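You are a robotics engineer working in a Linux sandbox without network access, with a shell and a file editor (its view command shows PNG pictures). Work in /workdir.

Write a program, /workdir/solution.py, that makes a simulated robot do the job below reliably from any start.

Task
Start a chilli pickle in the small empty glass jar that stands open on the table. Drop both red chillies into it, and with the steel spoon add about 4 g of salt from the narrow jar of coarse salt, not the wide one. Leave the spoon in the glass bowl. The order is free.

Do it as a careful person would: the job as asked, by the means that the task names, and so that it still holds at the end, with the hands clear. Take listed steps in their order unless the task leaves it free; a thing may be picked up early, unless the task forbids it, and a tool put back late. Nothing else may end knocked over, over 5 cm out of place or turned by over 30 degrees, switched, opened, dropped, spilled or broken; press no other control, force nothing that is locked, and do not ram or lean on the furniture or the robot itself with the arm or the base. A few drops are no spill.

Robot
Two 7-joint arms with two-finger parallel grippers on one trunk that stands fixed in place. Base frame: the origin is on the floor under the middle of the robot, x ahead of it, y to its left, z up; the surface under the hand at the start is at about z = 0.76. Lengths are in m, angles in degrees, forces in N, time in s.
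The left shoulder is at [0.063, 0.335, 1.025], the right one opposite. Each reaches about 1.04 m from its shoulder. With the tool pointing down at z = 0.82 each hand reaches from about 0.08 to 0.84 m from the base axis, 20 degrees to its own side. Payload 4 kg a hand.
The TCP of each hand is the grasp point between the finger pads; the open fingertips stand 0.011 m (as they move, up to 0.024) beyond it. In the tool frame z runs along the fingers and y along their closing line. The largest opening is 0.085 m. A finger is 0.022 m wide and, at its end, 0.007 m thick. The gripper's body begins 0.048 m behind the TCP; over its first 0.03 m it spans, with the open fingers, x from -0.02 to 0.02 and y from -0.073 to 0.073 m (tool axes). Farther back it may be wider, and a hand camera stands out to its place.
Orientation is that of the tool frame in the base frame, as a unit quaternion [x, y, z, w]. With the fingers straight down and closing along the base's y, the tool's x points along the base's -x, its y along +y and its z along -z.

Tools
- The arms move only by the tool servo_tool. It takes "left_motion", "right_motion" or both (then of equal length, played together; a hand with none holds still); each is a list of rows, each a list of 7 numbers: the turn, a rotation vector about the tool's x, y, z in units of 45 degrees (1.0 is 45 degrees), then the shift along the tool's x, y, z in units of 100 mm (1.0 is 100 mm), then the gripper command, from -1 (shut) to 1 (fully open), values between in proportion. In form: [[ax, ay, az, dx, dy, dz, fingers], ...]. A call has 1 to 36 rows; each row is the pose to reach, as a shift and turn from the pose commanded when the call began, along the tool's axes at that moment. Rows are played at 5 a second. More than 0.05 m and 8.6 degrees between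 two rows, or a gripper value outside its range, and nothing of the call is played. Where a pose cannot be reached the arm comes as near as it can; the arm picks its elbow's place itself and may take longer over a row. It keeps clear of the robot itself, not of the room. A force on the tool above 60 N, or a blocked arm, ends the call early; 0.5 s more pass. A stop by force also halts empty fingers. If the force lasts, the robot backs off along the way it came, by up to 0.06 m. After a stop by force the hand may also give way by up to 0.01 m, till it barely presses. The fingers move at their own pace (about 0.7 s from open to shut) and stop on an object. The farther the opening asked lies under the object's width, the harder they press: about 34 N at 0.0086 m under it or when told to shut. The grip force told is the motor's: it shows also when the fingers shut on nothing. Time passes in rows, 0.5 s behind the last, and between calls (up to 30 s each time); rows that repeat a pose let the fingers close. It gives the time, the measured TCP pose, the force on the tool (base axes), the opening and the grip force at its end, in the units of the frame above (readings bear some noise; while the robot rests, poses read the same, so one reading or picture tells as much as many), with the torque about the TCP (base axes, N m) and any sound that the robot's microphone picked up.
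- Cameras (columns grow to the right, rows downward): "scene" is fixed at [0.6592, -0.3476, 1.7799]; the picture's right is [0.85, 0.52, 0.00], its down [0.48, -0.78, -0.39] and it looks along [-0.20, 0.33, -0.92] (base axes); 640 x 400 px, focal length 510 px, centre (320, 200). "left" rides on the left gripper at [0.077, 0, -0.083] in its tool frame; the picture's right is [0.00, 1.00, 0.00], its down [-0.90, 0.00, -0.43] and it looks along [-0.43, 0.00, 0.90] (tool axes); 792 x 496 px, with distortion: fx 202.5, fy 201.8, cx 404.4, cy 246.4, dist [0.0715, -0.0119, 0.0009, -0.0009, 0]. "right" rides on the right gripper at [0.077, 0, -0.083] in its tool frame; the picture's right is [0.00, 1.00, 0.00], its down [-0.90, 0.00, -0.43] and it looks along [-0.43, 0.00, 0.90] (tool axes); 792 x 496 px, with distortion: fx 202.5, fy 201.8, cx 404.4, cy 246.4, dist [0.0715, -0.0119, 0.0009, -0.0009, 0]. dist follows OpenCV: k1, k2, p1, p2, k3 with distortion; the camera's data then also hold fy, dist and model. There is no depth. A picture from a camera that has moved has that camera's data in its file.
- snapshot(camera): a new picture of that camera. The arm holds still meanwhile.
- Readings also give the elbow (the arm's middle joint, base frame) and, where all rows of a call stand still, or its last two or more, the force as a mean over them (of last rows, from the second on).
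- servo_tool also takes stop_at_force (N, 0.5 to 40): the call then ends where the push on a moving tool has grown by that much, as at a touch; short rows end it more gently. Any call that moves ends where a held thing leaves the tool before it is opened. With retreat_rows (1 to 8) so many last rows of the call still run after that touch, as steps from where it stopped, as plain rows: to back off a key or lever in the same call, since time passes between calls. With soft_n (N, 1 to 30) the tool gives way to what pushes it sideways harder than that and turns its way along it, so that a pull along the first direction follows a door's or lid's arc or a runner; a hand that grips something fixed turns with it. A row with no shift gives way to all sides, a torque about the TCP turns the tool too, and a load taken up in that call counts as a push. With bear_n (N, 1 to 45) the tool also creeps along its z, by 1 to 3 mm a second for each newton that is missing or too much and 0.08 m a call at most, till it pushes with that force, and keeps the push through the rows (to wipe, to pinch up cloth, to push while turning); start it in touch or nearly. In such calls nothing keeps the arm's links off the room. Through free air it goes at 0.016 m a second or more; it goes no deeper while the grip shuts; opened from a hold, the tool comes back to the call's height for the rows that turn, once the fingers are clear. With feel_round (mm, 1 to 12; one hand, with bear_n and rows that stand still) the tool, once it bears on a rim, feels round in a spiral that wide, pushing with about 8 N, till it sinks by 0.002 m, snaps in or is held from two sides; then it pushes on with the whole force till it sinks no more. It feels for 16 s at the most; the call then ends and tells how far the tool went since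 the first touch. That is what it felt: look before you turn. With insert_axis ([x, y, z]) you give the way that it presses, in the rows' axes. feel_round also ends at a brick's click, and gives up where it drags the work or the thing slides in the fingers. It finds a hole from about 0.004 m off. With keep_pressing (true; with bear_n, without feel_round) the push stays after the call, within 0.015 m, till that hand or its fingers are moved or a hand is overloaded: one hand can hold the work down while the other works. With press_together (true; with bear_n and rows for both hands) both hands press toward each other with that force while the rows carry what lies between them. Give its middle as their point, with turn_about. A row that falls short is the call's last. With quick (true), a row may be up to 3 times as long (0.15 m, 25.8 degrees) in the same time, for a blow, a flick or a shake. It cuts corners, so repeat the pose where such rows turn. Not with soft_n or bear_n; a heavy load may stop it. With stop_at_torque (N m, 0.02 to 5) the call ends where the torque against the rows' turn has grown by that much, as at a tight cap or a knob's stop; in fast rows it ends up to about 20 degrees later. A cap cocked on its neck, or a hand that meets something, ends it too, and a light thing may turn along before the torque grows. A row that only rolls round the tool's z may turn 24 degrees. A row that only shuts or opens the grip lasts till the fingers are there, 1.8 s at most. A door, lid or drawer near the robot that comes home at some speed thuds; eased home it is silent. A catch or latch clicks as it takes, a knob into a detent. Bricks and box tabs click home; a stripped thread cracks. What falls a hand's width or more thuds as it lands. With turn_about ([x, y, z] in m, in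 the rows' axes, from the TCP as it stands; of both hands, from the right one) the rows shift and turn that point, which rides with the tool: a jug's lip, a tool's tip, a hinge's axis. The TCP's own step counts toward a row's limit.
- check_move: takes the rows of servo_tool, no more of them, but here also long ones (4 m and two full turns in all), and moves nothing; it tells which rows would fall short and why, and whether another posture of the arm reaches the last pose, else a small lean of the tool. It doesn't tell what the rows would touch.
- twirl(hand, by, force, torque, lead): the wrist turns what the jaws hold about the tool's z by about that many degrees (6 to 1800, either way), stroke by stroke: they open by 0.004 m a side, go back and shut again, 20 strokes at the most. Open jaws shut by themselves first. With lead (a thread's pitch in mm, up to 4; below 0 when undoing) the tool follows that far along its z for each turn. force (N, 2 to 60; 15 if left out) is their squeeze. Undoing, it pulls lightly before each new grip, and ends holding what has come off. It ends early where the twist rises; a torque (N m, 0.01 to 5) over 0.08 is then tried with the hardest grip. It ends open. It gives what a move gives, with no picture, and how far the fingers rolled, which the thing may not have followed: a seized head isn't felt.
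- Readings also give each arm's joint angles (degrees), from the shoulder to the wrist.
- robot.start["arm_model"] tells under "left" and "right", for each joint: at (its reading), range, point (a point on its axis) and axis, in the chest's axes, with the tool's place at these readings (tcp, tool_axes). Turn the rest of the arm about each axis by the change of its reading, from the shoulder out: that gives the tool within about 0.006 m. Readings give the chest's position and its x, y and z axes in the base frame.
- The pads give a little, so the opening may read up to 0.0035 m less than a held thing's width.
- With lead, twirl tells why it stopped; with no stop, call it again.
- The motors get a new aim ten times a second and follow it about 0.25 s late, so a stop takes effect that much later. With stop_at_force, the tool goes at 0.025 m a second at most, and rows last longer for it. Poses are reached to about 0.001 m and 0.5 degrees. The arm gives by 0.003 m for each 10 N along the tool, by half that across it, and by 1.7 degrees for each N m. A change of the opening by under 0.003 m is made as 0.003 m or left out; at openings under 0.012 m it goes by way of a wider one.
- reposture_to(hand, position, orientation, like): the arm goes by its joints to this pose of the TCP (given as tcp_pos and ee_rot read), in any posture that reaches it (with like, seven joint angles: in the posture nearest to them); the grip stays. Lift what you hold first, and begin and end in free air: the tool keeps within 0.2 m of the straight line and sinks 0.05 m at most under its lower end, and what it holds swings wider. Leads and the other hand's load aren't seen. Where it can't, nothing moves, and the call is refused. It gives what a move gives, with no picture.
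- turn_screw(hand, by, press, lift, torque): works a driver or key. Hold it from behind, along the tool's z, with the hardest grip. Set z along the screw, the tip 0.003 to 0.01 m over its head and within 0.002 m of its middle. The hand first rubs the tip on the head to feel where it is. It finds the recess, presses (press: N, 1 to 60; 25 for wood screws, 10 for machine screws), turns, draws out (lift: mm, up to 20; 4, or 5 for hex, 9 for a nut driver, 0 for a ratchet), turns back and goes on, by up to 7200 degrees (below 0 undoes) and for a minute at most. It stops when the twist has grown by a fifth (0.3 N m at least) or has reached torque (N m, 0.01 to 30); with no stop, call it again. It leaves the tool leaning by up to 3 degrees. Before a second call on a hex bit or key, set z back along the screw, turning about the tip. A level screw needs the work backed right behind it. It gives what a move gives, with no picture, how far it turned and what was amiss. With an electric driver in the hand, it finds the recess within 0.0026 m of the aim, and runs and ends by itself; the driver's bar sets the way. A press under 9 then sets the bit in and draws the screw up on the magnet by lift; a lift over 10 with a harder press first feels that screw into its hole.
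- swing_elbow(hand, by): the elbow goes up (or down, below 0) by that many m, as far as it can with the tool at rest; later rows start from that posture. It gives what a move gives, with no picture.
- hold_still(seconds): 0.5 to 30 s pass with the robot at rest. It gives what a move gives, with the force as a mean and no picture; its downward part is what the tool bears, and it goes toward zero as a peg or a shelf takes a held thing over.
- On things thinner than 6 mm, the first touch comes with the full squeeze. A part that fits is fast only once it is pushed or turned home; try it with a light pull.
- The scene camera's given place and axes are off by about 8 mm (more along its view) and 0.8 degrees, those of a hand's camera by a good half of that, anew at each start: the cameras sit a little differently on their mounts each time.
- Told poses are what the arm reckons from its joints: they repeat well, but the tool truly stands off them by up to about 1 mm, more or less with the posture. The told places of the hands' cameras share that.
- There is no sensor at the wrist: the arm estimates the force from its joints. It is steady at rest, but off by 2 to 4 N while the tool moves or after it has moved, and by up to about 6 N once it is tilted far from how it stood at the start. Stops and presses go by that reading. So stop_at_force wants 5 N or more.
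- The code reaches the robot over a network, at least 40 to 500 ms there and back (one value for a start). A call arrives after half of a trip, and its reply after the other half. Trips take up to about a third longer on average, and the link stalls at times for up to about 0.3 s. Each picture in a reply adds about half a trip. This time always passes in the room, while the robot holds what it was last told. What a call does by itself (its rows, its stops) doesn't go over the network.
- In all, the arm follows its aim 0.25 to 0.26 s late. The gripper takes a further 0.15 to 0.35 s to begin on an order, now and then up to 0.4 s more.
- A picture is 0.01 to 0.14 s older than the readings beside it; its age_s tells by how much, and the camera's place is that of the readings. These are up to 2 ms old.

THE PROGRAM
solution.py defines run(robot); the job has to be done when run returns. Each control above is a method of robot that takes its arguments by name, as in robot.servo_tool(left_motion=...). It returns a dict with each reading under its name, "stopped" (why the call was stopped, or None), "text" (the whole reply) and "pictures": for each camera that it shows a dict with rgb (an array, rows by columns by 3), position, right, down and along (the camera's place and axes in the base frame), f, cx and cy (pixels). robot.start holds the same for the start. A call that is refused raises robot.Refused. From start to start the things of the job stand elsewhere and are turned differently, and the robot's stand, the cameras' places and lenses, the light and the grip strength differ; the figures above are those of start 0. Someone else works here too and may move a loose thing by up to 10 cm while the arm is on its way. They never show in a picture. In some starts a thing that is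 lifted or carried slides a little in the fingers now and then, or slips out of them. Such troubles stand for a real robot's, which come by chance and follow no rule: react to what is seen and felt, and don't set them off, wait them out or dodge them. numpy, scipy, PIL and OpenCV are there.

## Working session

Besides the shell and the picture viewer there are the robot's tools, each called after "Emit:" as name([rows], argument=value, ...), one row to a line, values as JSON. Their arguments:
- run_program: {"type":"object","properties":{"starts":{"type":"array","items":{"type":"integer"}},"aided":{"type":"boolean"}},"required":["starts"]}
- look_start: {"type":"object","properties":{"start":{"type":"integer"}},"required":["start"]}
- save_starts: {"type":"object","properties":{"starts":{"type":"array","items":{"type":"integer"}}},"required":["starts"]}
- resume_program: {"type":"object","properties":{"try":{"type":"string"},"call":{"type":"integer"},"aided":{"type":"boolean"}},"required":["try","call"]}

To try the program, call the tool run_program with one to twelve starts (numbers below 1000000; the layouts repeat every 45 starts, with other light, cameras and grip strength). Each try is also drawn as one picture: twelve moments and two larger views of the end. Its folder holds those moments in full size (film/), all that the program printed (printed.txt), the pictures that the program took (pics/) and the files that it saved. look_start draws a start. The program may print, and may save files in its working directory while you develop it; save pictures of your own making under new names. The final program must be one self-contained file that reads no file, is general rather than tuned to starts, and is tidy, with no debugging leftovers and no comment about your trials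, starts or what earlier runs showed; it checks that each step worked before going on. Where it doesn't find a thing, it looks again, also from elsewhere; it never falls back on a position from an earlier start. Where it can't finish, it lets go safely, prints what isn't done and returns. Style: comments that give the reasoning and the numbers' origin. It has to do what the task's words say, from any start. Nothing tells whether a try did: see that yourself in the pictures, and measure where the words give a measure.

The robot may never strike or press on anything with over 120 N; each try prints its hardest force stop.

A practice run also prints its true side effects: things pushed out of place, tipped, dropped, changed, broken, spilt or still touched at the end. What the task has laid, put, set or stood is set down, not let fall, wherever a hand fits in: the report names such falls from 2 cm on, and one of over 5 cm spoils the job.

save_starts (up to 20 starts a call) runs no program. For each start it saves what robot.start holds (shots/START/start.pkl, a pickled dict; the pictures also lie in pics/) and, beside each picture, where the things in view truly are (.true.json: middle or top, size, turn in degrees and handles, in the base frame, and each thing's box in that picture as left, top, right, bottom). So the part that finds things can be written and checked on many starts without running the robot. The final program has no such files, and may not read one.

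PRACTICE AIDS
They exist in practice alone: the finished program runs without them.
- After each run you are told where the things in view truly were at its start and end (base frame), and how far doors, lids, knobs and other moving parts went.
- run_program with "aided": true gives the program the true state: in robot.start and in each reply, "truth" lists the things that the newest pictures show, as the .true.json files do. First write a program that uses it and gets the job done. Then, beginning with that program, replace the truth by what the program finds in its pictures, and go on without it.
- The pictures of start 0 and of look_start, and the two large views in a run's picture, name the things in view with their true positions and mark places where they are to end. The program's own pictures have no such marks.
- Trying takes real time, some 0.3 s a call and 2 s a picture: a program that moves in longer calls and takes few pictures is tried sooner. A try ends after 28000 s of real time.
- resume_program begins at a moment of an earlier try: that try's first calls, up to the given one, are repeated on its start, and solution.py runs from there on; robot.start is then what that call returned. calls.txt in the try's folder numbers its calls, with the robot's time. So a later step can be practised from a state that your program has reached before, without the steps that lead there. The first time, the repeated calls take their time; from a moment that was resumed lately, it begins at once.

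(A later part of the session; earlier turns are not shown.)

```bash
cd /workdir && cat src/60_job.py src/80_chillies.py src/90_run.py
```

```text
# ---------------------------------------------------------------- handling and looking

# Where the hands look from: position, azimuth and dip of the tool. The camera looks 25 degrees lower.
VIEWS = (("left", (0.48, 0.27, 1.04), -8, 56), ("right", (0.46, -0.22, 1.04), 15, 56),
         ("right", (0.68, -0.17, 1.02), 20, 42), ("left", (0.78, 0.25, 1.02), -12, 42))
MORE_VIEWS = (("left", (0.72, 0.45, 1.04), 20, 42), ("right", (0.70, -0.45, 1.04), -15, 42),
              ("right", (0.55, -0.10, 1.06), 35, 65), ("left", (0.55, 0.10, 1.06), -35, 65))
NEAR_VIEWS = (("right", (0.42, -0.28, 1.05), 0, 70), ("left", (0.42, 0.08, 1.05), -20, 70))
REST = {"left": pose((0.52, 0.33, 1.05), axes(heading(0, 50), UP)),
        "right": pose((0.57, -0.28, 1.05), axes(heading(58, 15), UP))}


class Slipped(Exception):
    """A thing has left the fingers, or was never between them."""


def back(T, distance):
    return shifted(T, -distance * T[:3, 2])


class Worker(Hands):
    """Knows where the vessels stand and what the hands hold, and keeps checking both."""

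    def __init__(self, robot):
        super().__init__(robot)
        self.pictures = [self.picture(h, robot.start) for h in HANDS]
        self.places = {}                        # middle of each vessel's rim
        self.held = {h: None for h in HANDS}
        self.in_hand = {}                       # pose of the held thing in the tool frame
        self.bulk = {}                          # balls round it, in its own frame
        self.width = {}                         # opening that the fingers read on it

    def go(self, hand, *poses, **options):
        arrived = self.move(hand, *poses, **options)
        self.feel(hand, arrived)
        if not arrived:
            raise GiveUp("the %s hand was stopped (%s)" % (hand, self.stop))

    def go_best(self, hand, options, **more):
        try:
            index = self.reach(hand, options, **more)
        except GiveUp:
            self.feel(hand, False)
            raise
        self.feel(hand, True)
        return index

    def feel(self, hand, arrived):
        """Fingers that have lost their thing shut further."""
        if self.held[hand] and not arrived:
            self.now = self.robot.hold_still(seconds=1.0)
        for h in HANDS:
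            if self.held[h] and self.opening(h) < 0.5 * self.width[h]:
                name, self.held[h], self.load[h] = self.held[h], None, []
                raise Slipped("the %s slipped out of the %s hand" % (name, h))

    def grasp(self, hand, name, widths, in_hand, balls):
        """Shuts the fingers; balls (x, y, z, radius) give the thing's bulk in its own frame."""
        before, width = self.opening(hand), self.fingers(hand, 0.0)
        DEBUG('   grasp', hand, name, width, self.now[hand + '_finger_force'], self.now[hand + '_contact_force'], self.now['time_s'])
        if not widths[0] <= width <= widths[1]:
            self.fingers(hand, before)
            self.go(hand, back(self.aim[hand], 0.06), step=0.02)
            raise Slipped("the %s hand did not get hold of the %s" % (hand, name))
        self.held[hand], self.width[hand], self.bulk[hand] = name, width, balls
        self.hold(hand, in_hand)

    def hold(self, hand, in_hand):
        self.in_hand[hand] = in_hand
        self.load[hand] = [(*carry(in_hand, ball[:3]), ball[3]) for ball in self.bulk[hand]]

    def release(self, hand, opening):
        self.held[hand], self.load[hand] = None, []
        self.fingers(hand, opening)

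    def holding(self, hand, thing):
        """The tool pose that has the held thing at this pose."""
        return thing @ inverse(self.in_hand[hand])

    def rise(self, hand):
        """Straight up, till the hand is over the jars; at full stretch it has to draw in, too."""
        here = self.aim[hand]
        if here[2, 3] < 0.95:
            inward = unit((self.arms[hand].shoulder - here[:3, 3]) * [1, 1, 0])
            ends = [shifted(here, (0.96 - here[2, 3]) * UP + more * inward) for more in (0, 0.03, 0.08)]
            short = self.arms[hand].follow(np.tile(self.joints(hand), (3, 1)), [line(here, end) for end in ends])[1].max(1)
            self.go(hand, ends[int(np.argmin(np.maximum(short, 0.002)))], step=0.025)

    def rest(self, hand):
        self.go_best(hand, [(0, [REST[hand]])], opening=None if self.held[hand] else 0.085)

    def insist(self, step, times=5):
        """A step starts from what it sees, so after a slip it is simply begun again."""
        for remaining in range(times)[::-1]:
            try:
                return step()
            except Slipped as slip:
                print(slip)
                DEBUG('SLIP', slip, self.now['time_s'], self.stop, [self.tool(h)[:3, 3].round(3) for h in HANDS])
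                if not remaining:
                    raise GiveUp(slip)

    def look_from(self, hand, position, azimuth, dip):
        self.go_best(hand, [(0, [pose(position, axes(heading(azimuth, dip), UP))])], opening=0.085)
        return self.picture(hand)

    def note(self, name, place):
        self.places[name] = place
        self.room.glass[name] = (place[0], place[1], RIMS[name][2], RIMS[name][1] + 0.001)
        self.room.clear(place, RIMS[name][2] + 0.03)

    def place(self, name):
        if name not in self.places:
            raise GiveUp("the %s was not found" % name)
        return self.places[name]

    def survey(self):
        """Looks over the table, sets the cameras right and finds the three vessels."""
        for views in (VIEWS, MORE_VIEWS):
            self.pictures += [self.look_from(*view) for view in views]
            calibrate(self.pictures[-8:], self.mounts)
            self.room.survey(self.pictures)
            for name in ("salt jar", "glass bowl", "empty jar"):
                others = [place for other, place in self.places.items() if other != name]
                place, score = find_vessel(self.pictures, name, *WORKTOP, others)
                DEBUG(name, place.round(4), round(score, 2))
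                if score > 0.27:
                    self.note(name, place)
            if len(self.places) == 3:
                return

    def view(self, hand):
        """A picture in which what the hand holds is known to hide the room."""
        picture = self.picture(hand)
        picture.cover = [(*carry(picture.tool, ball[:3]), ball[3]) for ball in self.load[hand]]
        return picture

    def still_there(self, name, hand):
        """Checks a vessel's place and makes it more exact. One that is off by over 4 mm may be on the
        move, so two looks have to agree. Returns the last picture, or None if the vessel is gone."""
        for _ in range(4):
            picture, last = self.view(hand), self.places[name]
            place, score = find_vessel([picture], name, last, 0.012)
            DEBUG('   check', name, place.round(4), (place - last).round(4), round(score, 2), TRUTH(name))
            if score < 0.24:
                return None
            self.note(name, place)
            if np.linalg.norm(place - last) < 0.004:
                return picture
        return None

    def find_again(self, name, hand):
        """A vessel is not where it was: it may have been moved by up to 0.1 m. The hand looks from
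        higher up and from both sides; it does not turn, so that it spills nothing."""
        self.rise(hand)
        raised, pictures = shifted(self.aim[hand], 0.025 * UP), []
        forward = azimuth_of(raised[:3, 2] + 0.3 * raised[:3, 0])
        others = [place for other, place in self.places.items() if other != name]
        for side, behind, reach in ((-0.07, 0.05, 0.13), (0.07, 0.05, 0.13), (-0.13, 0.13, 0.25), (0.13, 0.13, 0.25)):
            for share in (1, 0.5, 0):
                spot = shifted(raised, share * side * heading(forward + 90) - behind * heading(forward))
                if self.can(hand, [spot], (name,)):
                    self.go(hand, spot, step=0.025)
                    break
            pictures.append(self.view(hand))
            place, score = find_vessel(pictures[-3:], name, self.places[name], reach, others)
            DEBUG('   again', name, place.round(4), round(score, 2), TRUTH(name))
            if len(pictures) > 1 and score > 0.27:
                return self.note(name, place)
        raise GiveUp("the %s is not to be seen" % name)

    def come_to(self, hand, name, options_for, closer=0, **more):
        """Goes to the first pose of the best option for that vessel, and on by so many more, and makes
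        sure at both that the vessel has not been moved meanwhile. Returns the option's index and the
        last picture."""
        for _ in range(4):
            index = self.go_best(hand, options_for(self.place(name)), **more)
            picture = self.still_there(name, hand)
            if picture and closer:
                self.go(hand, *options_for(self.places[name])[index][1][1:closer + 1], step=0.02, swing=5)
                picture = self.still_there(name, hand)
            if picture:
                return index, picture
            self.find_again(name, hand)
        raise GiveUp("the %s does not stay in its place" % name)


# ---------------------------------------------------------------- the chillies

POD_BALLS = [(x, 0, 0, 0.008) for x in (-0.05, -0.035, -0.02, 0.02, 0.035, 0.05)]     # the stalk may be at either end
FINGERTIP = 0.024           # beyond the TCP, with the fingers nearly shut


def pinch(pod, side, pitch, lean):
    """The fingertips either side of a lying pod, their lowest corner 0.5 mm over the table. The tool
    stands upright with its x along the pod, or is pitched along it and leant across it to reach further."""
    R = axes(-UP, side * pod[:3, 0]) @ turn([0, 1, 0], pitch) @ turn([1, 0, 0], lean)
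    height = TABLE + 0.0005 - FINGERTIP * R[2, 2] + 0.011 * abs(R[2, 0]) + 0.012 * abs(R[2, 1])
    across = -0.008 * min(1, pitch / 20)
    along = (pod[2, 3] - height - across * R[2, 0]) / R[2, 2]
    return pose(pod[:3, 3] - R @ [across, 0, along], R)


def pinch_keys(grip):
    """From 0.11 m back the whole pod shows beyond the fingers."""
    return [back(grip, 0.11), back(grip, 0.022), grip, shifted(back(grip, 0.06), 0.07 * UP)]


class Job(Salter):
    def __init__(self, robot):
        super().__init__(robot)
        self.pods = []              # last known poses of the red chillies on the table
        self.pods_in = 0
        self.red = 0.0              # area of red that has shown in the jar

    def look_around(self):
        self.survey()
        self.pods = find_chillies(self.pictures, Grid.around(*WORKTOP, 0.002))[:2]
        if "glass bowl" in self.places:
            self.see_spoon(self.pictures)

    def chillies_outside(self, pictures, grid):
        """A pod that is in the jar shows through the glass, so the jar is blanked out."""
        x, y, _ = self.place("empty jar")
        for picture in pictures:
            picture.cover = picture.cover + [(x, y, z, 0.046) for z in (0.78, 0.81, 0.84)]
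        return find_chillies(pictures, grid)

    def search_chillies(self):
        for hand in HANDS:
            self.rise(hand)
        pictures = []
        for views in (NEAR_VIEWS, VIEWS, MORE_VIEWS):
            pictures += [self.look_from(*view) for view in views]
            self.pods = self.chillies_outside(pictures, Grid.around(*WORKTOP, 0.002))[:2 - self.pods_in]
            if self.pods:
                return
        raise GiveUp("no further red chilli is to be seen")

    def drop_options(self, hand, rim, in_hand):
        """The hand lies nearly level, so that the pod hangs into the mouth. Its lower end, up to 58 mm from
        the fingers, leans back toward the hand and stays 9 mm inside the glass; the fingers keep 7 mm over it.
        Right over the jar the hand hides it, so it comes by a place beside it."""
        pitch = abs(dip_of(UP * in_hand[2, 0] + heading(0) * abs(in_hand[0, 0])))
        toward, side = azimuth_of(rim - self.arms[hand].shoulder), 1 if hand == "left" else -1
        found = []
        for more, dip in itertools.product(range(-45, 46, 15), (-5, 5, 15, 25, 33)):
            if 5 <= dip + pitch <= 46:
                ahead = max(0, 0.058 * np.sin(np.radians(dip + pitch)) - 0.022)
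                height = max(0.006, 0.019 + in_hand[0, 3] - (0.0315 + ahead) * np.tan(np.radians(dip)))
                R = axes(heading(toward + more, dip), UP)
                drop = pose(rim + ahead * heading(toward + more) + height * UP - R @ in_hand[:3, 3], R)
                over = shifted(drop, 0.062 * UP)
                beside = shifted(over, 0.012 * UP - 0.05 * heading(toward + more) + side * 0.065 * heading(toward + more + 90))
                found.append((abs(more) / 30 + abs(dip + pitch - 25) / 5, [beside, over, drop, shifted(back(drop, 0.04), 0.08 * UP)]))
        return found

    def plan_pinch(self, pod):
        """The best hand for that pod, its ways of pinching it as (penalty, way), and whether it also reaches the jar."""
        self.room.open_up(pod[:3, 3], 0.14)
        plans = []
        for hand in HANDS:
            ways = list(itertools.product((1, -1), (0, 15, 28, 40), (0, -15, 15)))
            options = [(way[1] / 2 + abs(way[2]), pinch_keys(pinch(pod, *way))) for way in ways]
            ranked = self.rank(hand, options, 0.036, HANDS)
            if ranked:
                best = ways[ranked[0][1]]
                drops = self.rank(hand, self.drop_options(hand, self.place("empty jar"), inverse(pinch(pod, *best)) @ pod), 0.01,
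                                  HANDS + ("empty jar",))
                far = np.linalg.norm(pod[:3, 3] - self.arms[hand].shoulder)
                plans.append((ranked[0][0] + 20 * far + (drops[0][0] if drops else 1000), hand,
                              [(penalty, way) for (penalty, _), way in zip(options, ways) if way[1] <= best[1]], bool(drops)))
        DEBUG('   pinch plans', [(round(p[0], 1), p[1]) for p in plans])
        return min(plans, key=lambda plan: plan[0])[1:] if plans else None

    def pick_chilli(self, hand, ways):
        """Returns False where the first of the known pods turns out to lie elsewhere."""
        pod = self.pods.pop(0)
        other = HANDS[1 - HANDS.index(hand)]
        self.rise(hand)
        self.rest(other)
        index = self.go_best(hand, [(penalty, pinch_keys(pinch(pod, *way))) for penalty, way in ways], opening=0.036)
        TAG('pod')
        seen = self.chillies_outside([self.view(hand)], Grid.around(pod[:3, 3], 0.17, 0.001))
        seen = [p for p in seen if all(gap(p, known)[0] > 0.025 for known in self.pods)]
        DEBUG('   pod', pod[:3, 3].round(4), [p[:3, 3].round(4) for p in seen], ways[index], TRUTH('chilli'))
        if not seen:
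            return False
        seen = min(seen, key=lambda p: gap(p, pod)[0])
        if seen[:3, 0] @ pod[:3, 0] < 0:
            seen = seen @ pose(rotation=turn(UP, 180))
        self.pods.insert(0, seen)
        if gap(seen, pod)[0] > 0.02 or gap(seen, pod)[1] > 20:
            return False
        _, near, grip, up = pinch_keys(pinch(seen, *ways[index][1]))
        self.go(hand, near, step=0.025)
        self.move(hand, grip, step=0.005, stop_at_force=12)
        self.grasp(hand, "chilli", (0.003, 0.015), inverse(grip) @ seen, POD_BALLS)
        self.go(hand, up, step=0.02)
        return True

    def drop_chilli(self, hand):
        def options(rim):
            return self.drop_options(hand, rim, self.in_hand[hand])

        self.rise(hand)
        index, _ = self.come_to(hand, "empty jar", options, closer=2, skip=("empty jar",))
        *_, drop, away = options(self.places["empty jar"])[index][1]
        self.go(hand, drop)
        self.release(hand, 0.028)
        self.pods.pop(0)
        self.go(hand, away, step=0.02)
        self.fingers(hand, 0.085)
        self.pods_in += self.chilli_went_in(hand)

    def chilli_went_in(self, hand):
        """More red shows in the jar (a pod adds 200 square mm or more), and no pod lies beside it.
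        One pod can hide the other, so the hand looks from up to three places."""
        start = self.aim[hand]
        for aside in (0, 0.05, -0.05):
            spot = start @ pose((0, aside, 0))
            if aside and self.can(hand, [spot]):
                self.go(hand, spot)
            TAG('dropped')
            picture = self.still_there("empty jar", hand)
            if not picture:
                self.find_again("empty jar", hand)
                picture = self.view(hand)
            red = red_in_jar(picture, self.places["empty jar"])
            beside = [pod for pod in self.chillies_outside([picture], Grid.around(self.places["empty jar"], 0.17, 0.001))
                      if all(gap(pod, known)[0] > 0.025 for known in self.pods)]
            DEBUG('   dropped', len(beside), round(red * 1e6), TRUTH('chilli'))
            self.pods += beside[:1]
            if beside or red > self.red + 0.00012:
                break
        self.red = max(self.red, red)
        return not beside and self.red > 0.00012

    def lay_chilli_down(self, hand):
        """On free cloth in the middle, where the other hand can take it."""
        self.rise(hand)
        points = self.room.grid.points(TABLE + POD_RADIUS)
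        free = self.room.cloth.copy()
        for x, y, radius, _ in [*self.room.glass.values(), *[(*pod[:2, 3], 0.05, 0) for pod in self.pods[1:]]]:
            free &= np.hypot(points[..., 0] - x, points[..., 1] - y) > radius
        room = np.minimum(ndimage.distance_transform_edt(free) * self.room.grid.step, 0.1)
        spot = self.room.grid.at(peak(room - 0.1 * np.hypot(points[..., 0] - 0.45, points[..., 1]))[0], TABLE + POD_RADIUS)
        pods = [pose(spot, axes(UP, heading(azimuth))) for azimuth in range(0, 360, 20)]
        options = [(0, pinch_keys(shifted(self.holding(hand, pod), 0.001 * UP))) for pod in pods]
        index = self.go_best(hand, options)
        _, near, down, up = options[index][1]
        self.go(hand, near, step=0.025)
        self.move(hand, down, step=0.005, stop_at_force=10)
        self.release(hand, 0.03)
        self.pods[0] = pods[index]
        self.go(hand, up, step=0.025)

    def add_chillies(self):
        out_of_reach = 0
        for _ in range(10):
            if self.pods_in == 2:
                return
            if not self.pods:
                self.search_chillies()
            plan = self.plan_pinch(self.pods[0])
            if not plan:
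                out_of_reach += 1
                if out_of_reach > len(self.pods):
                    raise GiveUp("%d lie out of reach" % len(self.pods))
                self.pods.append(self.pods.pop(0))
                continue
            hand, ways, reaches_jar = plan
            try:
                if self.pick_chilli(hand, ways):
                    self.drop_chilli(hand) if reaches_jar else self.lay_chilli_down(hand)
            except Slipped:
                # It has fallen about where the hand is now; the next look tells where.
                self.pods[0][:2, 3] = carry(self.tool(hand), (0, 0, FINGERTIP))[:2]
                raise
        raise GiveUp("only %d got into the jar" % self.pods_in)

    def let_go(self):
        """Whatever has gone wrong, nothing stays in the hands and they end clear of the things."""
        for hand in HANDS:
            if self.held[hand] == "chilli":
                self.lay_chilli_down(hand)
            self.rise(hand)
            self.rest(hand)


def run(robot):
    """The salt goes in first, while the jar's floor is bare and the grains on it can be counted."""
    job = Job(robot)
    steps = (("look over the table", job.look_around), ("add the salt", job.add_salt),
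             ("put the salt jar back", job.return_salt_jar), ("leave the spoon in the glass bowl", job.return_spoon),
             ("drop both red chillies in", job.add_chillies), ("clear the hands", job.let_go))
    for text, step in steps:
        try:
            job.insist(step)
        except (GiveUp, robot.Refused) as reason:
            print("Not done: %s (%s)." % (text, reason))
        DEBUG('STEP', text, job.now['time_s'])
    print("In the jar: about %.1f g of salt and %d red chillies." % (job.salt, job.pods_in))
```

```bash
cd /workdir && cat src/70_salt.py
```

```text
# ---------------------------------------------------------------- the salt

SALT_WANTED = 4.0
SPOON_TIP = np.array([-0.004, 0, 0.168])
SPOON_BALLS = [(0, 0, z, 0.008) for z in (0.06, 0.08, 0.1)] + [(-0.004, 0, z, 0.017) for z in (0.128, 0.153)]
JAR_TILT = 75               # the salt heaps at about 45 degrees, so it gathers at the low wall and stays in
JAR_ROLL = 50               # about the jar's axis, which brings the left camera over its mouth
UPRIGHT, DRAWN_BACK, OVER_SPOON = 0, 1, 3       # indices into a station's poses
SHOW = (0.018, 0.006, -10)  # where in the salt jar's mouth the spoon is shown to the left camera
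GRAMS_PER_DEPTH = 500       # each mm that the spoon goes further into the heap loads half a gram


def spoon_at(place, azimuth, dip, roll=0.0):
    """Pose of the spoon with its tip at that place."""
    R = axes(heading(azimuth, dip), UP) @ turn([0, 0, 1], roll)
    return pose(place - R @ SPOON_TIP, R)


def spoon_in_jar(jar, depth, low, slant, roll=0.0):
    """Pose of the spoon in the tilted jar: its tip so deep under the rim and so far from the axis
    toward the low wall, its handle steeper than the axis by slant."""
    axis = jar[:3, 2]
    down = -unit(UP - axis * axis[2])
    return spoon_at(jar[:3, 3] - depth * axis + low * down, azimuth_of(-axis), dip_of(-axis) + slant, roll)


def from_behind(spoon):
    """The right hand takes the handle's last 40 mm, in line with it; it keeps 15 mm from the bowl's rim."""
    grip = spoon @ pose((0, 0, 0.017))
    return [shifted(back(grip, 0.075), 0.02 * UP), back(grip, 0.05), grip, shifted(back(grip, 0.01), 0.09 * UP)]


class Salter(Worker):
    """The salt lies 90 mm down in a jar with a mouth of 56 mm, where a spoon can't be levelled. So the
    left hand tilts that jar toward the spoon in the right hand."""

    def __init__(self, robot):
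        super().__init__(robot)
        self.salt = 0.0             # grams in the pickle jar
        self.heap = 0.0655          # depth under the tilted jar's rim at which the spoon meets salt
        self.home = None            # pose in which the salt jar stood
        self.station = None         # its poses for scooping
        self.jar_fit = 0.34         # least score at which the jar is taken as seen in the hand
        self.spoon = None           # pose of the spoon in the glass bowl, as long as that is known

    # -- the spoon

    def see_spoon(self, pictures):
        spoon, fit = find_leaning_spoon(pictures, self.place("glass bowl"))
        self.spoon = spoon if fit > 0.22 else None
        for along in (0, 0.03) * (fit > 0.22):
            self.room.clear(carry(spoon, (0, 0, along)), 0.035)
        return self.spoon is not None

    def look_for_spoon(self):
        """Both hands look into the glass bowl, then again from elsewhere."""
        for hand in HANDS:
            self.rise(hand)
        for more, dip in ((0, 50), (35, 35)):
            pictures = []
            for hand in HANDS:
                def options(bowl):
                    toward = azimuth_of(bowl - self.arms[hand].shoulder) + more * (1 if hand == "right" else -1)
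                    return [(abs(aside) / 20 + far * 10, [pose(bowl - far * z, axes(z, UP))]) for aside in (0, -20, 20)
                            for z in [heading(toward + aside, dip)] for far in (0.2, 0.26)]

                pictures.append(self.come_to(hand, "glass bowl", options, opening=0.085)[1])
                if self.see_spoon(pictures):
                    return
                self.rest(hand)
        raise GiveUp("the spoon is not to be seen in the glass bowl")

    def spoon_still_there(self, hand):
        """A last look before the fingers go to the handle."""
        picture = self.still_there("glass bowl", hand)
        if not picture:
            self.spoon = None
            self.find_again("glass bowl", hand)
        return bool(picture) and self.see_spoon([picture])

    def turn_spoon(self, turns):
        """The left hand pinches the handle from above and turns the spoon round in its bowl by one
        of these (penalty, degrees)."""
        def keys(by, dip, side, swing):
            outward = azimuth_of(-self.spoon[:3, 2])
            z = heading(outward, dip)
            grip = pose(carry(self.spoon, (0, 0, 0.029)) - 0.014 * z, axes(z, side * heading(outward, dip - 90)))
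            steps = np.linspace(0, by, 1 + int(np.ceil(abs(by) / swing)))
            arc = [swung(shifted(grip, 0.012 * UP), self.places["glass bowl"], UP, step) for step in steps]
            view = shifted(back(grip, 0.08), 0.02 * UP - 0.07 * heading(outward) * (side > 0))     # the bowl clear of the fingers
            return [view, back(grip, 0.06), grip, *arc, shifted(arc[-1], -0.0115 * UP), shifted(back(arc[-1], 0.05), 0.04 * UP)]

        ways = [(penalty + abs(dip - 70) / 10 + (side < 0), (by, dip, side))
                for penalty, by in turns for dip in (50, 60, 70, 85) for side in (1, -1)]
        index = self.go_best("left", [(p, keys(*way, 30)) for p, way in ways], opening=0.085, skip=("glass bowl",))
        planned = self.spoon
        if not self.spoon_still_there("left") or gap(planned, self.spoon)[0] > 0.025:
            return
        _, over, grip, *arc, down, away = keys(*ways[index][1], 7.5)
        spoon, self.spoon = self.spoon, None
        self.go("left", over, opening=0.036, step=0.015)
        self.go("left", grip, step=0.015)
        self.grasp("left", "spoon", (0.009, 0.016), inverse(grip) @ spoon, [])
        self.go("left", arc[0], step=0.006)
        self.go("left", *arc[1:], swing=8)
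        self.go("left", down, step=0.004)
        self.release("left", 0.036)
        self.go("left", away)
        self.spoon = swung(spoon, self.places["glass bowl"], UP, ways[index][1][0])

    def take_spoon(self):
        """The scoop needs the spoon in line with the right hand. Where its handle points away from
        that hand, the left one turns it first."""
        for _ in range(7):
            if self.spoon is None:
                self.look_for_spoon()
            bowl = self.places["glass bowl"]
            off = wrap(azimuth_of(self.arms["right"].shoulder - bowl) - azimuth_of(-self.spoon[:3, 2]))
            turns = [0] + [wrap(off + more) for more in range(-45, 46, 15)]
            options = [(abs(wrap(by - off)) / 15, from_behind(swung(self.spoon, bowl, UP, by))) for by in turns]
            ranked = self.rank("right", options, 0.036, ("glass bowl", "left"))
            if not ranked:
                raise GiveUp("the right hand cannot get at the spoon")
            costs = {turns[index]: cost for cost, index, _ in ranked[::-1]}
            if costs.get(0, np.inf) > ranked[0][0] + 8:
                good = sorted(costs, key=costs.get)[:3]
                whole = [(costs[by] + abs(by + more) / 90, by + more) for by in good for more in (0, -360 * np.sign(by))]
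                partly = [(30, part * by) for _, by in whole[:2] for part in (0.35, 0.6)]
                self.make_way("right", bowl)
                self.turn_spoon(whole + partly)
                continue
            self.make_way("left", bowl)
            planned = self.spoon
            self.go_best("right", [(0, from_behind(planned))], opening=0.036, skip=("glass bowl",))
            if self.spoon_still_there("right") and gap(planned, self.spoon)[0] < 0.025:
                spoon, self.spoon = self.spoon, None
                _, near, grip, up = from_behind(spoon)
                self.go("right", near, grip, step=0.015)
                self.grasp("right", "spoon", (0.009, 0.016), inverse(grip) @ spoon, SPOON_BALLS)
                self.go("right", up, step=0.02)
                return self.rest("right")
        raise GiveUp("the spoon could not be taken")

    def make_way(self, hand, place):
        if np.linalg.norm(self.aim[hand][:3, 3] - place) < 0.27 and gap(self.aim[hand], REST[hand])[0] > 0.01:
            self.rest(hand)

    def see_held_spoon(self, picture=None):
        """The handle slides between the pads now and then. Returns whether it still lies along the fingers."""
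        seen, fit = fit_held_spoon(picture or self.picture("right"), self.tool("right"), self.in_hand["right"])
        if fit > 0.22:
            self.hold("right", seen)
        return self.in_hand["right"][2, 2] > np.cos(np.radians(18))

    def lay_spoon_down(self):
        """Leans the spoon in the glass bowl, 1 mm over where it will rest."""
        def options(bowl):
            toward = azimuth_of(self.arms["right"].shoulder - bowl)
            rests = leaning(bowl, np.array([[toward + more, 0, SPOON_OVERHANG, SPOON_SLOPE, 0.001] for more in range(-45, 46, 15)]))
            grips = [self.holding("right", rest) for rest in rests]
            return [(abs(k - 3), [shifted(back(grip, 0.01), 0.09 * UP), shifted(grip, 0.015 * UP), grip, back(grip, 0.05),
                                  shifted(back(grip, 0.075), 0.02 * UP)]) for k, grip in enumerate(grips)]

        index, picture = self.come_to("right", "glass bowl", options, skip=("glass bowl",))
        self.see_held_spoon(picture)
        _, near, grip, *away = options(self.places["glass bowl"])[index][1]
        self.go("right", near, step=0.02)
        self.go("right", grip, step=0.005)
        self.release("right", 0.036)
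        self.go("right", *away, step=0.025)
        self.spoon_still_there("right")
        self.rise("right")

    # -- the salt jar

    def take_salt_jar(self):
        """From the side and low down, near its centre of mass, where the 3.5 N of its weight cannot
        turn it between the pads. The palm stays just clear of the glass."""
        def options(rim):
            toward = azimuth_of(rim - self.arms["left"].shoulder)
            found = []
            for more, dip, rise in itertools.product(range(-60, 61, 12), (20, 26), (0.0, 0.05)):
                short = 0.002 if dip == 20 else 0.0055
                grip = pose([*rim[:2], TABLE + 0.052] - short * heading(toward + more), axes(heading(toward + more, dip), UP))
                held = inverse(pose([*rim[:2], TABLE + JAR_HEIGHT], axes(UP, grip[:3, 2]))) @ grip
                found.append((abs(more) / 25 + (dip - 20) / 2 + rise * 10,
                              [shifted(back(grip, 0.095), (0.015 + rise) * UP), shifted(back(grip, 0.055), rise / 2 * UP),
                               grip, shifted(grip, 0.14 * UP), *[jar @ held for jar in self.station_at(0.62, 0.18, 0)]]))
            return found

        self.rise("left")
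        index, _ = self.come_to("left", "salt jar", options, closer=1, opening=0.085, skip=("salt jar",))
        _, near, grip, up, *_ = options(self.places["salt jar"])[index][1]
        self.go("left", near, grip, step=0.015)
        self.home = pose([*self.places["salt jar"][:2], TABLE + JAR_HEIGHT], axes(UP, grip[:3, 2]))
        self.grasp("left", "salt jar", (0.069, 0.079), inverse(grip) @ self.home, [(0, 0, -0.085, 0.04), (0, 0, -0.03, 0.04)])
        self.station = None
        del self.room.glass["salt jar"]
        self.go("left", up, step=0.02)

    def see_held_jar(self):
        """Whether the jar shows where it should be in the hand. In poor light the score is lower
        throughout, so the same low score is not doubted twice."""
        seen, fit = fit_held_jar(self.picture("left"), self.in_hand["left"])
        if fit < self.jar_fit or abs(self.opening("left") - self.width["left"]) > 0.004:
            self.jar_fit = min(self.jar_fit, max(0.85 * fit, 0.24))
            return False
        self.hold("left", seen)
        return True

    def jar_sits_well(self):
        """A jar that has slid far would lead the spoon's handle against the left camera."""
        if not self.see_held_jar():
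            return False
        camera = carry(inverse(self.in_hand["left"]), (0.077, 0, -0.083))
        DEBUG('   camera in jar frame', camera.round(4))
        return camera[0] < -0.035 and camera[2] < 0.05

    def move_jar(self, stage):
        """Along the station's poses, from the one that the jar is nearest to."""
        keys = [self.holding("left", jar) for jar in self.station]
        now = int(np.argmin([np.dot(gap(self.aim["left"], key), (1, 0.003)) for key in keys]))
        way = keys[now + 1:stage + 1] if stage > now else keys[stage:now][::-1]
        self.go("left", *way or [keys[stage]], step=0.02, swing=6)

    def put_salt_jar_back(self):
        """To the place and the turn that it had. It is lowered till the table takes it: the last 8 mm
        by feel, or the last 90 where it may hang lower in the hand than it did."""
        if self.station:
            self.move_jar(UPRIGHT)
            self.station = None
            self.go_best("left", [(0, [self.holding("left", shifted(self.home, 0.15 * UP))])], steady=True)
        sure = self.see_held_jar()
        self.go("left", self.holding("left", shifted(self.home, 0.09 * UP)), step=0.025)
        if sure:
            self.go("left", self.holding("left", shifted(self.home, 0.025 * UP)), step=0.025)
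            self.see_held_jar()
            self.go("left", self.holding("left", shifted(self.home, 0.006 * UP)), step=0.008)
        self.move("left", self.holding("left", shifted(self.home, -0.002 * UP)), step=0.002 if sure else 0.004, stop_at_force=8)
        DEBUG('   set down', sure, self.now['stopped'], (self.tool('left') @ self.in_hand['left'])[:3, 3] - self.home[:3, 3], self.now['left_contact_force'])
        self.release("left", 0.085)
        self.note("salt jar", self.home[:3, 3])
        here = self.aim["left"]
        self.go("left", back(here, 0.055), shifted(back(here, 0.095), 0.065 * UP), step=0.02)
        self.still_there("salt jar", "left")

    # -- scooping

    def station_at(self, x, y, more):
        """Poses of the jar at a place for scooping: upright, tilted but drawn back, and in two steps
        pushed over the spoon. It tilts toward the right hand."""
        middle = np.array([x, y, 1.01])
        forward = azimuth_of(middle - self.arms["left"].shoulder) + more
        upright = pose(middle + 0.06 * UP, axes(UP, heading(forward)))
        tilted = swung(upright, middle, heading(forward), JAR_TILT)
        tilted = swung(tilted, middle, tilted[:3, 2], -JAR_ROLL)
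        away = 0.13 * heading(forward + 90)
        return shifted(upright, away), shifted(tilted, away), back(tilted, 0.055), tilted

    def in_jar(self, jar, *keys):
        return [self.holding("right", spoon_in_jar(jar, *key)) for key in keys]

    def scoop_keys(self, jar, depth):
        """The tip slides along the low wall, 4 mm over the glass, and rises out of the heap."""
        return self.in_jar(jar, (0.045, 0.016, 15), (0.058, 0.0295, 15), (depth, 0.0295, 15),
                           (depth - 0.002, 0.012, 0), (0.068, -0.004, -10), SHOW)

    def shed_keys(self, jar, roll):
        return self.in_jar(jar, (0.068, 0, -5), (0.068, 0, -5, -roll), (0.068, 0, -5), SHOW)

    def work_keys(self, jar):
        return self.in_jar(jar, SHOW) + self.scoop_keys(jar, 0.08) + self.shed_keys(jar, 60)

    def go_to_station(self):
        """The place where both arms move most freely, and that leaves the pickle jar clear."""
        stations = [self.station_at(*at) for at in itertools.product((0.54, 0.62, 0.70), (0.08, 0.16, 0.24), (-15, 0, 15))]
        target = self.places["empty jar"]
        costs = np.array([50.0 * max(0, 0.2 - np.linalg.norm((jars[1][:3, 3] - target)[:2])) for jars in stations])
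        for hand, options in (("left", [[self.holding("left", jar) for jar in jars] for jars in stations]),
                              ("right", [self.work_keys(jars[-1]) for jars in stations])):
            paths = [route([self.aim[hand]] + keys, 0.04, 12) for keys in options]
            postures = self.arms[hand].follow(np.tile(self.joints(hand), (len(paths), 1)), paths)
            costs += self.costs(hand, *postures, self.opening(hand), HANDS)
        DEBUG('   stations', np.sort(costs)[:6].round(1), stations[np.argmin(costs)][-1][:3, 3].round(2), round(azimuth_of(stations[np.argmin(costs)][0][:3, 0])))
        if costs.min() >= 100:
            raise GiveUp("the two hands have no place to work together")
        self.station = stations[np.argmin(costs)]
        self.go("left", *[self.holding("left", jar) for jar in self.station[:2]], swing=6)

    def bring_spoon(self):
        """The spoon waits where the jar's mouth will come. Returns whether it still lies well in the hand."""
        keys = self.work_keys(self.station[-1])
        if not self.can("right", keys):
            self.go_best("right", [(0, [REST["right"]] + keys)])
        self.go("right", keys[0])
        self.raise_elbow("right")
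        if not self.see_held_spoon():
            return False
        self.go("right", *self.in_jar(self.station[-1], SHOW))
        return True

    def weigh_by_eye(self, heaped):
        picture = self.picture("left")
        seen, fit = fit_held_spoon(picture, self.tool("right"), self.in_hand["right"], close=True)
        if fit > 0.22:
            self.hold("right", seen)
        grams = salt_on_spoon(picture, self.tool("right") @ self.in_hand["right"], heaped)
        DEBUG('   LOAD', heaped, round(grams, 2), self.now['time_s'])
        return grams

    def fill_spoon(self, least, most):
        """Scoops deeper while there is too little, and tips some back while there is too much. A spoon
        rolled by 42 degrees keeps about 3 g, at 54 next to nothing. Returns the grams on it."""
        jar, aim = self.station[-1], (least + most) / 2 if most < 2 else 0.85 * most
        self.move_jar(OVER_SPOON)
        load, roll = self.weigh_by_eye(False), 0
        for remaining in range(10)[::-1]:
            if load < least and remaining > 1:
                depth = float(np.clip(self.heap + (aim - load / 2) / GRAMS_PER_DEPTH, 0.061, 0.081))
                keys = self.scoop_keys(jar, depth)
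                way = route([self.aim["right"]] + keys[:2], 0.012, 6) + route(keys[1:5], 0.006, 5) + line(*keys[4:], 0.012)
                if not self.play("right", way):
                    self.feel("right", False)
                    self.go("right", *keys[3:], step=0.006, swing=5)
                before, load, roll = load, self.weigh_by_eye(True), 0
                self.heap = depth - (load - before / 2) / GRAMS_PER_DEPTH + 0.001 * (load < before + 0.1)
                DEBUG('   scooped', round(depth, 4), 'heap', round(self.heap, 4))
            elif load > most:
                roll = max(roll + 3, np.interp(aim, (0.4, 1.5, 3.0, 4.0), (51, 47, 42, 38))) if remaining else 70
                self.go("right", *self.shed_keys(jar, roll), step=0.017, swing=7.5)
                load = self.weigh_by_eye(False)
                DEBUG('   shed', roll)
            else:
                break
        self.feel("right", True)
        self.move_jar(DRAWN_BACK)
        return load

    # -- into the pickle jar

    def dump_options(self, rim):
        """The spoon comes level to the side of the mouth, then over it, tips its point down to the height
        of the rim and rolls over. It keeps 12 mm from the glass, more than a grain, so none can jam there.
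        Rows: the tip's place ahead of, left of and over the mouth's middle; dip; share of the roll."""
        found = []
        toward = azimuth_of(rim - self.arms["right"].shoulder)
        for more, steep, roll in itertools.product(range(-15, 76, 15), (48, 36), (-80, 80)):
            rise = 0.0004 * (48 - steep)
            rows = ((0, 0.055, 0.06, 3, 0), (0.006, 0, 0.026, 10, 0), (0.005, 0, 0.009, 25, 0), (0.005, 0, rise - 0.002, steep, 0),
                    (0.010, 0, rise, steep, 0.5), (0.012, 0, rise + 0.001, steep, 1), (0.008, 0, 0.035, steep, 1))
            level = axes(UP, heading(toward + more))
            keys = [spoon_at(rim + level @ place, toward + more, dip, share * roll) for *place, dip, share in rows]
            found.append((abs(more - 40) / 25 + (48 - steep) / 3, [self.holding("right", key) for key in keys]))
        return found

    def empty_spoon(self):
        index, picture = self.come_to("right", "empty jar", self.dump_options, closer=1, skip=("empty jar",),
                                      steady=True, step=0.025, swing=5)
        # Salt on the spoon makes it seem higher than it is, so only a sinking is believed.
        before = self.in_hand["right"]
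        self.see_held_spoon(picture)
        if carry(self.in_hand["right"], SPOON_TIP)[0] > carry(before, SPOON_TIP)[0] - 0.003:
            self.hold("right", before)
        keys = self.dump_options(self.places["empty jar"])[index][1]
        way = route([self.aim["right"]] + keys[2:-1], 0.008, 7) + [keys[-2]] + line(*keys[-2:], 0.02)
        self.feel("right", self.play("right", way))

    def top_views(self, rim):
        """Poses from which the right camera sees the jar's whole floor through its mouth, past the fingers."""
        toward = azimuth_of(rim - self.arms["right"].shoulder)
        mount = inverse(self.pictures[1].tool) @ self.pictures[1].place()
        found = []
        for more, (dip, roll), side, z in itertools.product(range(-30, 61, 15), ((33, 62), (42, 70)), (-1, 1), (1.0, 1.04, 1.09)):
            R = axes(heading(toward + more, dip), UP) @ turn([0, 0, 1], side * roll)
            eye = np.array([*rim[:2], z]) - 0.012 * heading(toward + more)
            found.append((abs(more - 20) / 30 + (z - 1) * 60, [pose(eye - R @ mount[:3, 3], R)]))
        return found

    def count_salt(self):
        """Grams in the pickle jar, or None where the camera cannot be brought over it. From more than
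        22 mm off its axis the neck hides part of the floor."""
        for _ in range(2):
            try:
                self.go_best("right", self.top_views(self.places["empty jar"]), steady=True)
            except GiveUp:
                return None
            TAG('count')
            picture = self.view("right")
            place, score = find_vessel([picture], "empty jar", self.places["empty jar"], 0.04)
            DEBUG('   top view', place.round(4), round(score, 2), TRUTH('empty jar'))
            if score < 0.35:
                self.find_again("empty jar", "right")
                continue
            self.note("empty jar", place)
            if np.linalg.norm((picture.eye - place)[:2]) < 0.022:
                return salt_in_jar(picture, place)
        return None

    def add_salt(self):
        """Salt can't be taken out again, and the amount on the spoon is known less well than that in the
        jar. So the first spoonful is a little short, and smaller ones make up for what is counted."""
        self.place("empty jar"), self.place("salt jar")
        for _ in range(9):
            missing = SALT_WANTED - self.salt
            if missing < 0.35:
                return
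            if not self.held["right"]:
                if self.held["left"]:
                    self.put_salt_jar_back()
                    self.rest("left")
                self.take_spoon()
                self.see_held_spoon()
            if not self.held["left"]:
                self.take_salt_jar()
            if not self.station and self.jar_sits_well():
                self.go_to_station()
            if not (self.station and self.jar_sits_well()):
                self.rest("right")
                self.put_salt_jar_back()
            elif not self.bring_spoon():
                self.rest("right")
                self.put_salt_jar_back()
                self.rest("left")
                self.lay_spoon_down()
            else:
                load = self.fill_spoon(0.6 * missing if missing > 2.5 else max(missing - 0.3, 0.15), 0.88 * missing + 0.35)
                self.empty_spoon()
                before, self.salt = self.salt, self.salt + load
                counted = self.count_salt()
                if counted is not None:
                    # Glare or a hidden corner can spoil a count, so it may only correct the estimate so far.
                    self.salt = float(np.clip(counted, before + 0.55 * load - 0.3, before + 1.45 * load + 0.3))
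                DEBUG('   SALT load %.2f counted %s total %.2f' % (load, counted, self.salt), self.now['time_s'])
        raise GiveUp("only about %.1f g are in the jar" % self.salt)

    def return_salt_jar(self):
        if self.held["left"] == "salt jar":
            if self.station:
                self.move_jar(DRAWN_BACK)
            self.rise("right")
            self.rest("right")
            self.put_salt_jar_back()
        self.rise("left")
        self.rest("left")

    def return_spoon(self):
        if self.held["right"] == "spoon":
            self.see_held_spoon()
            self.lay_spoon_down()
        if self.spoon is None:
            self.look_for_spoon()
```

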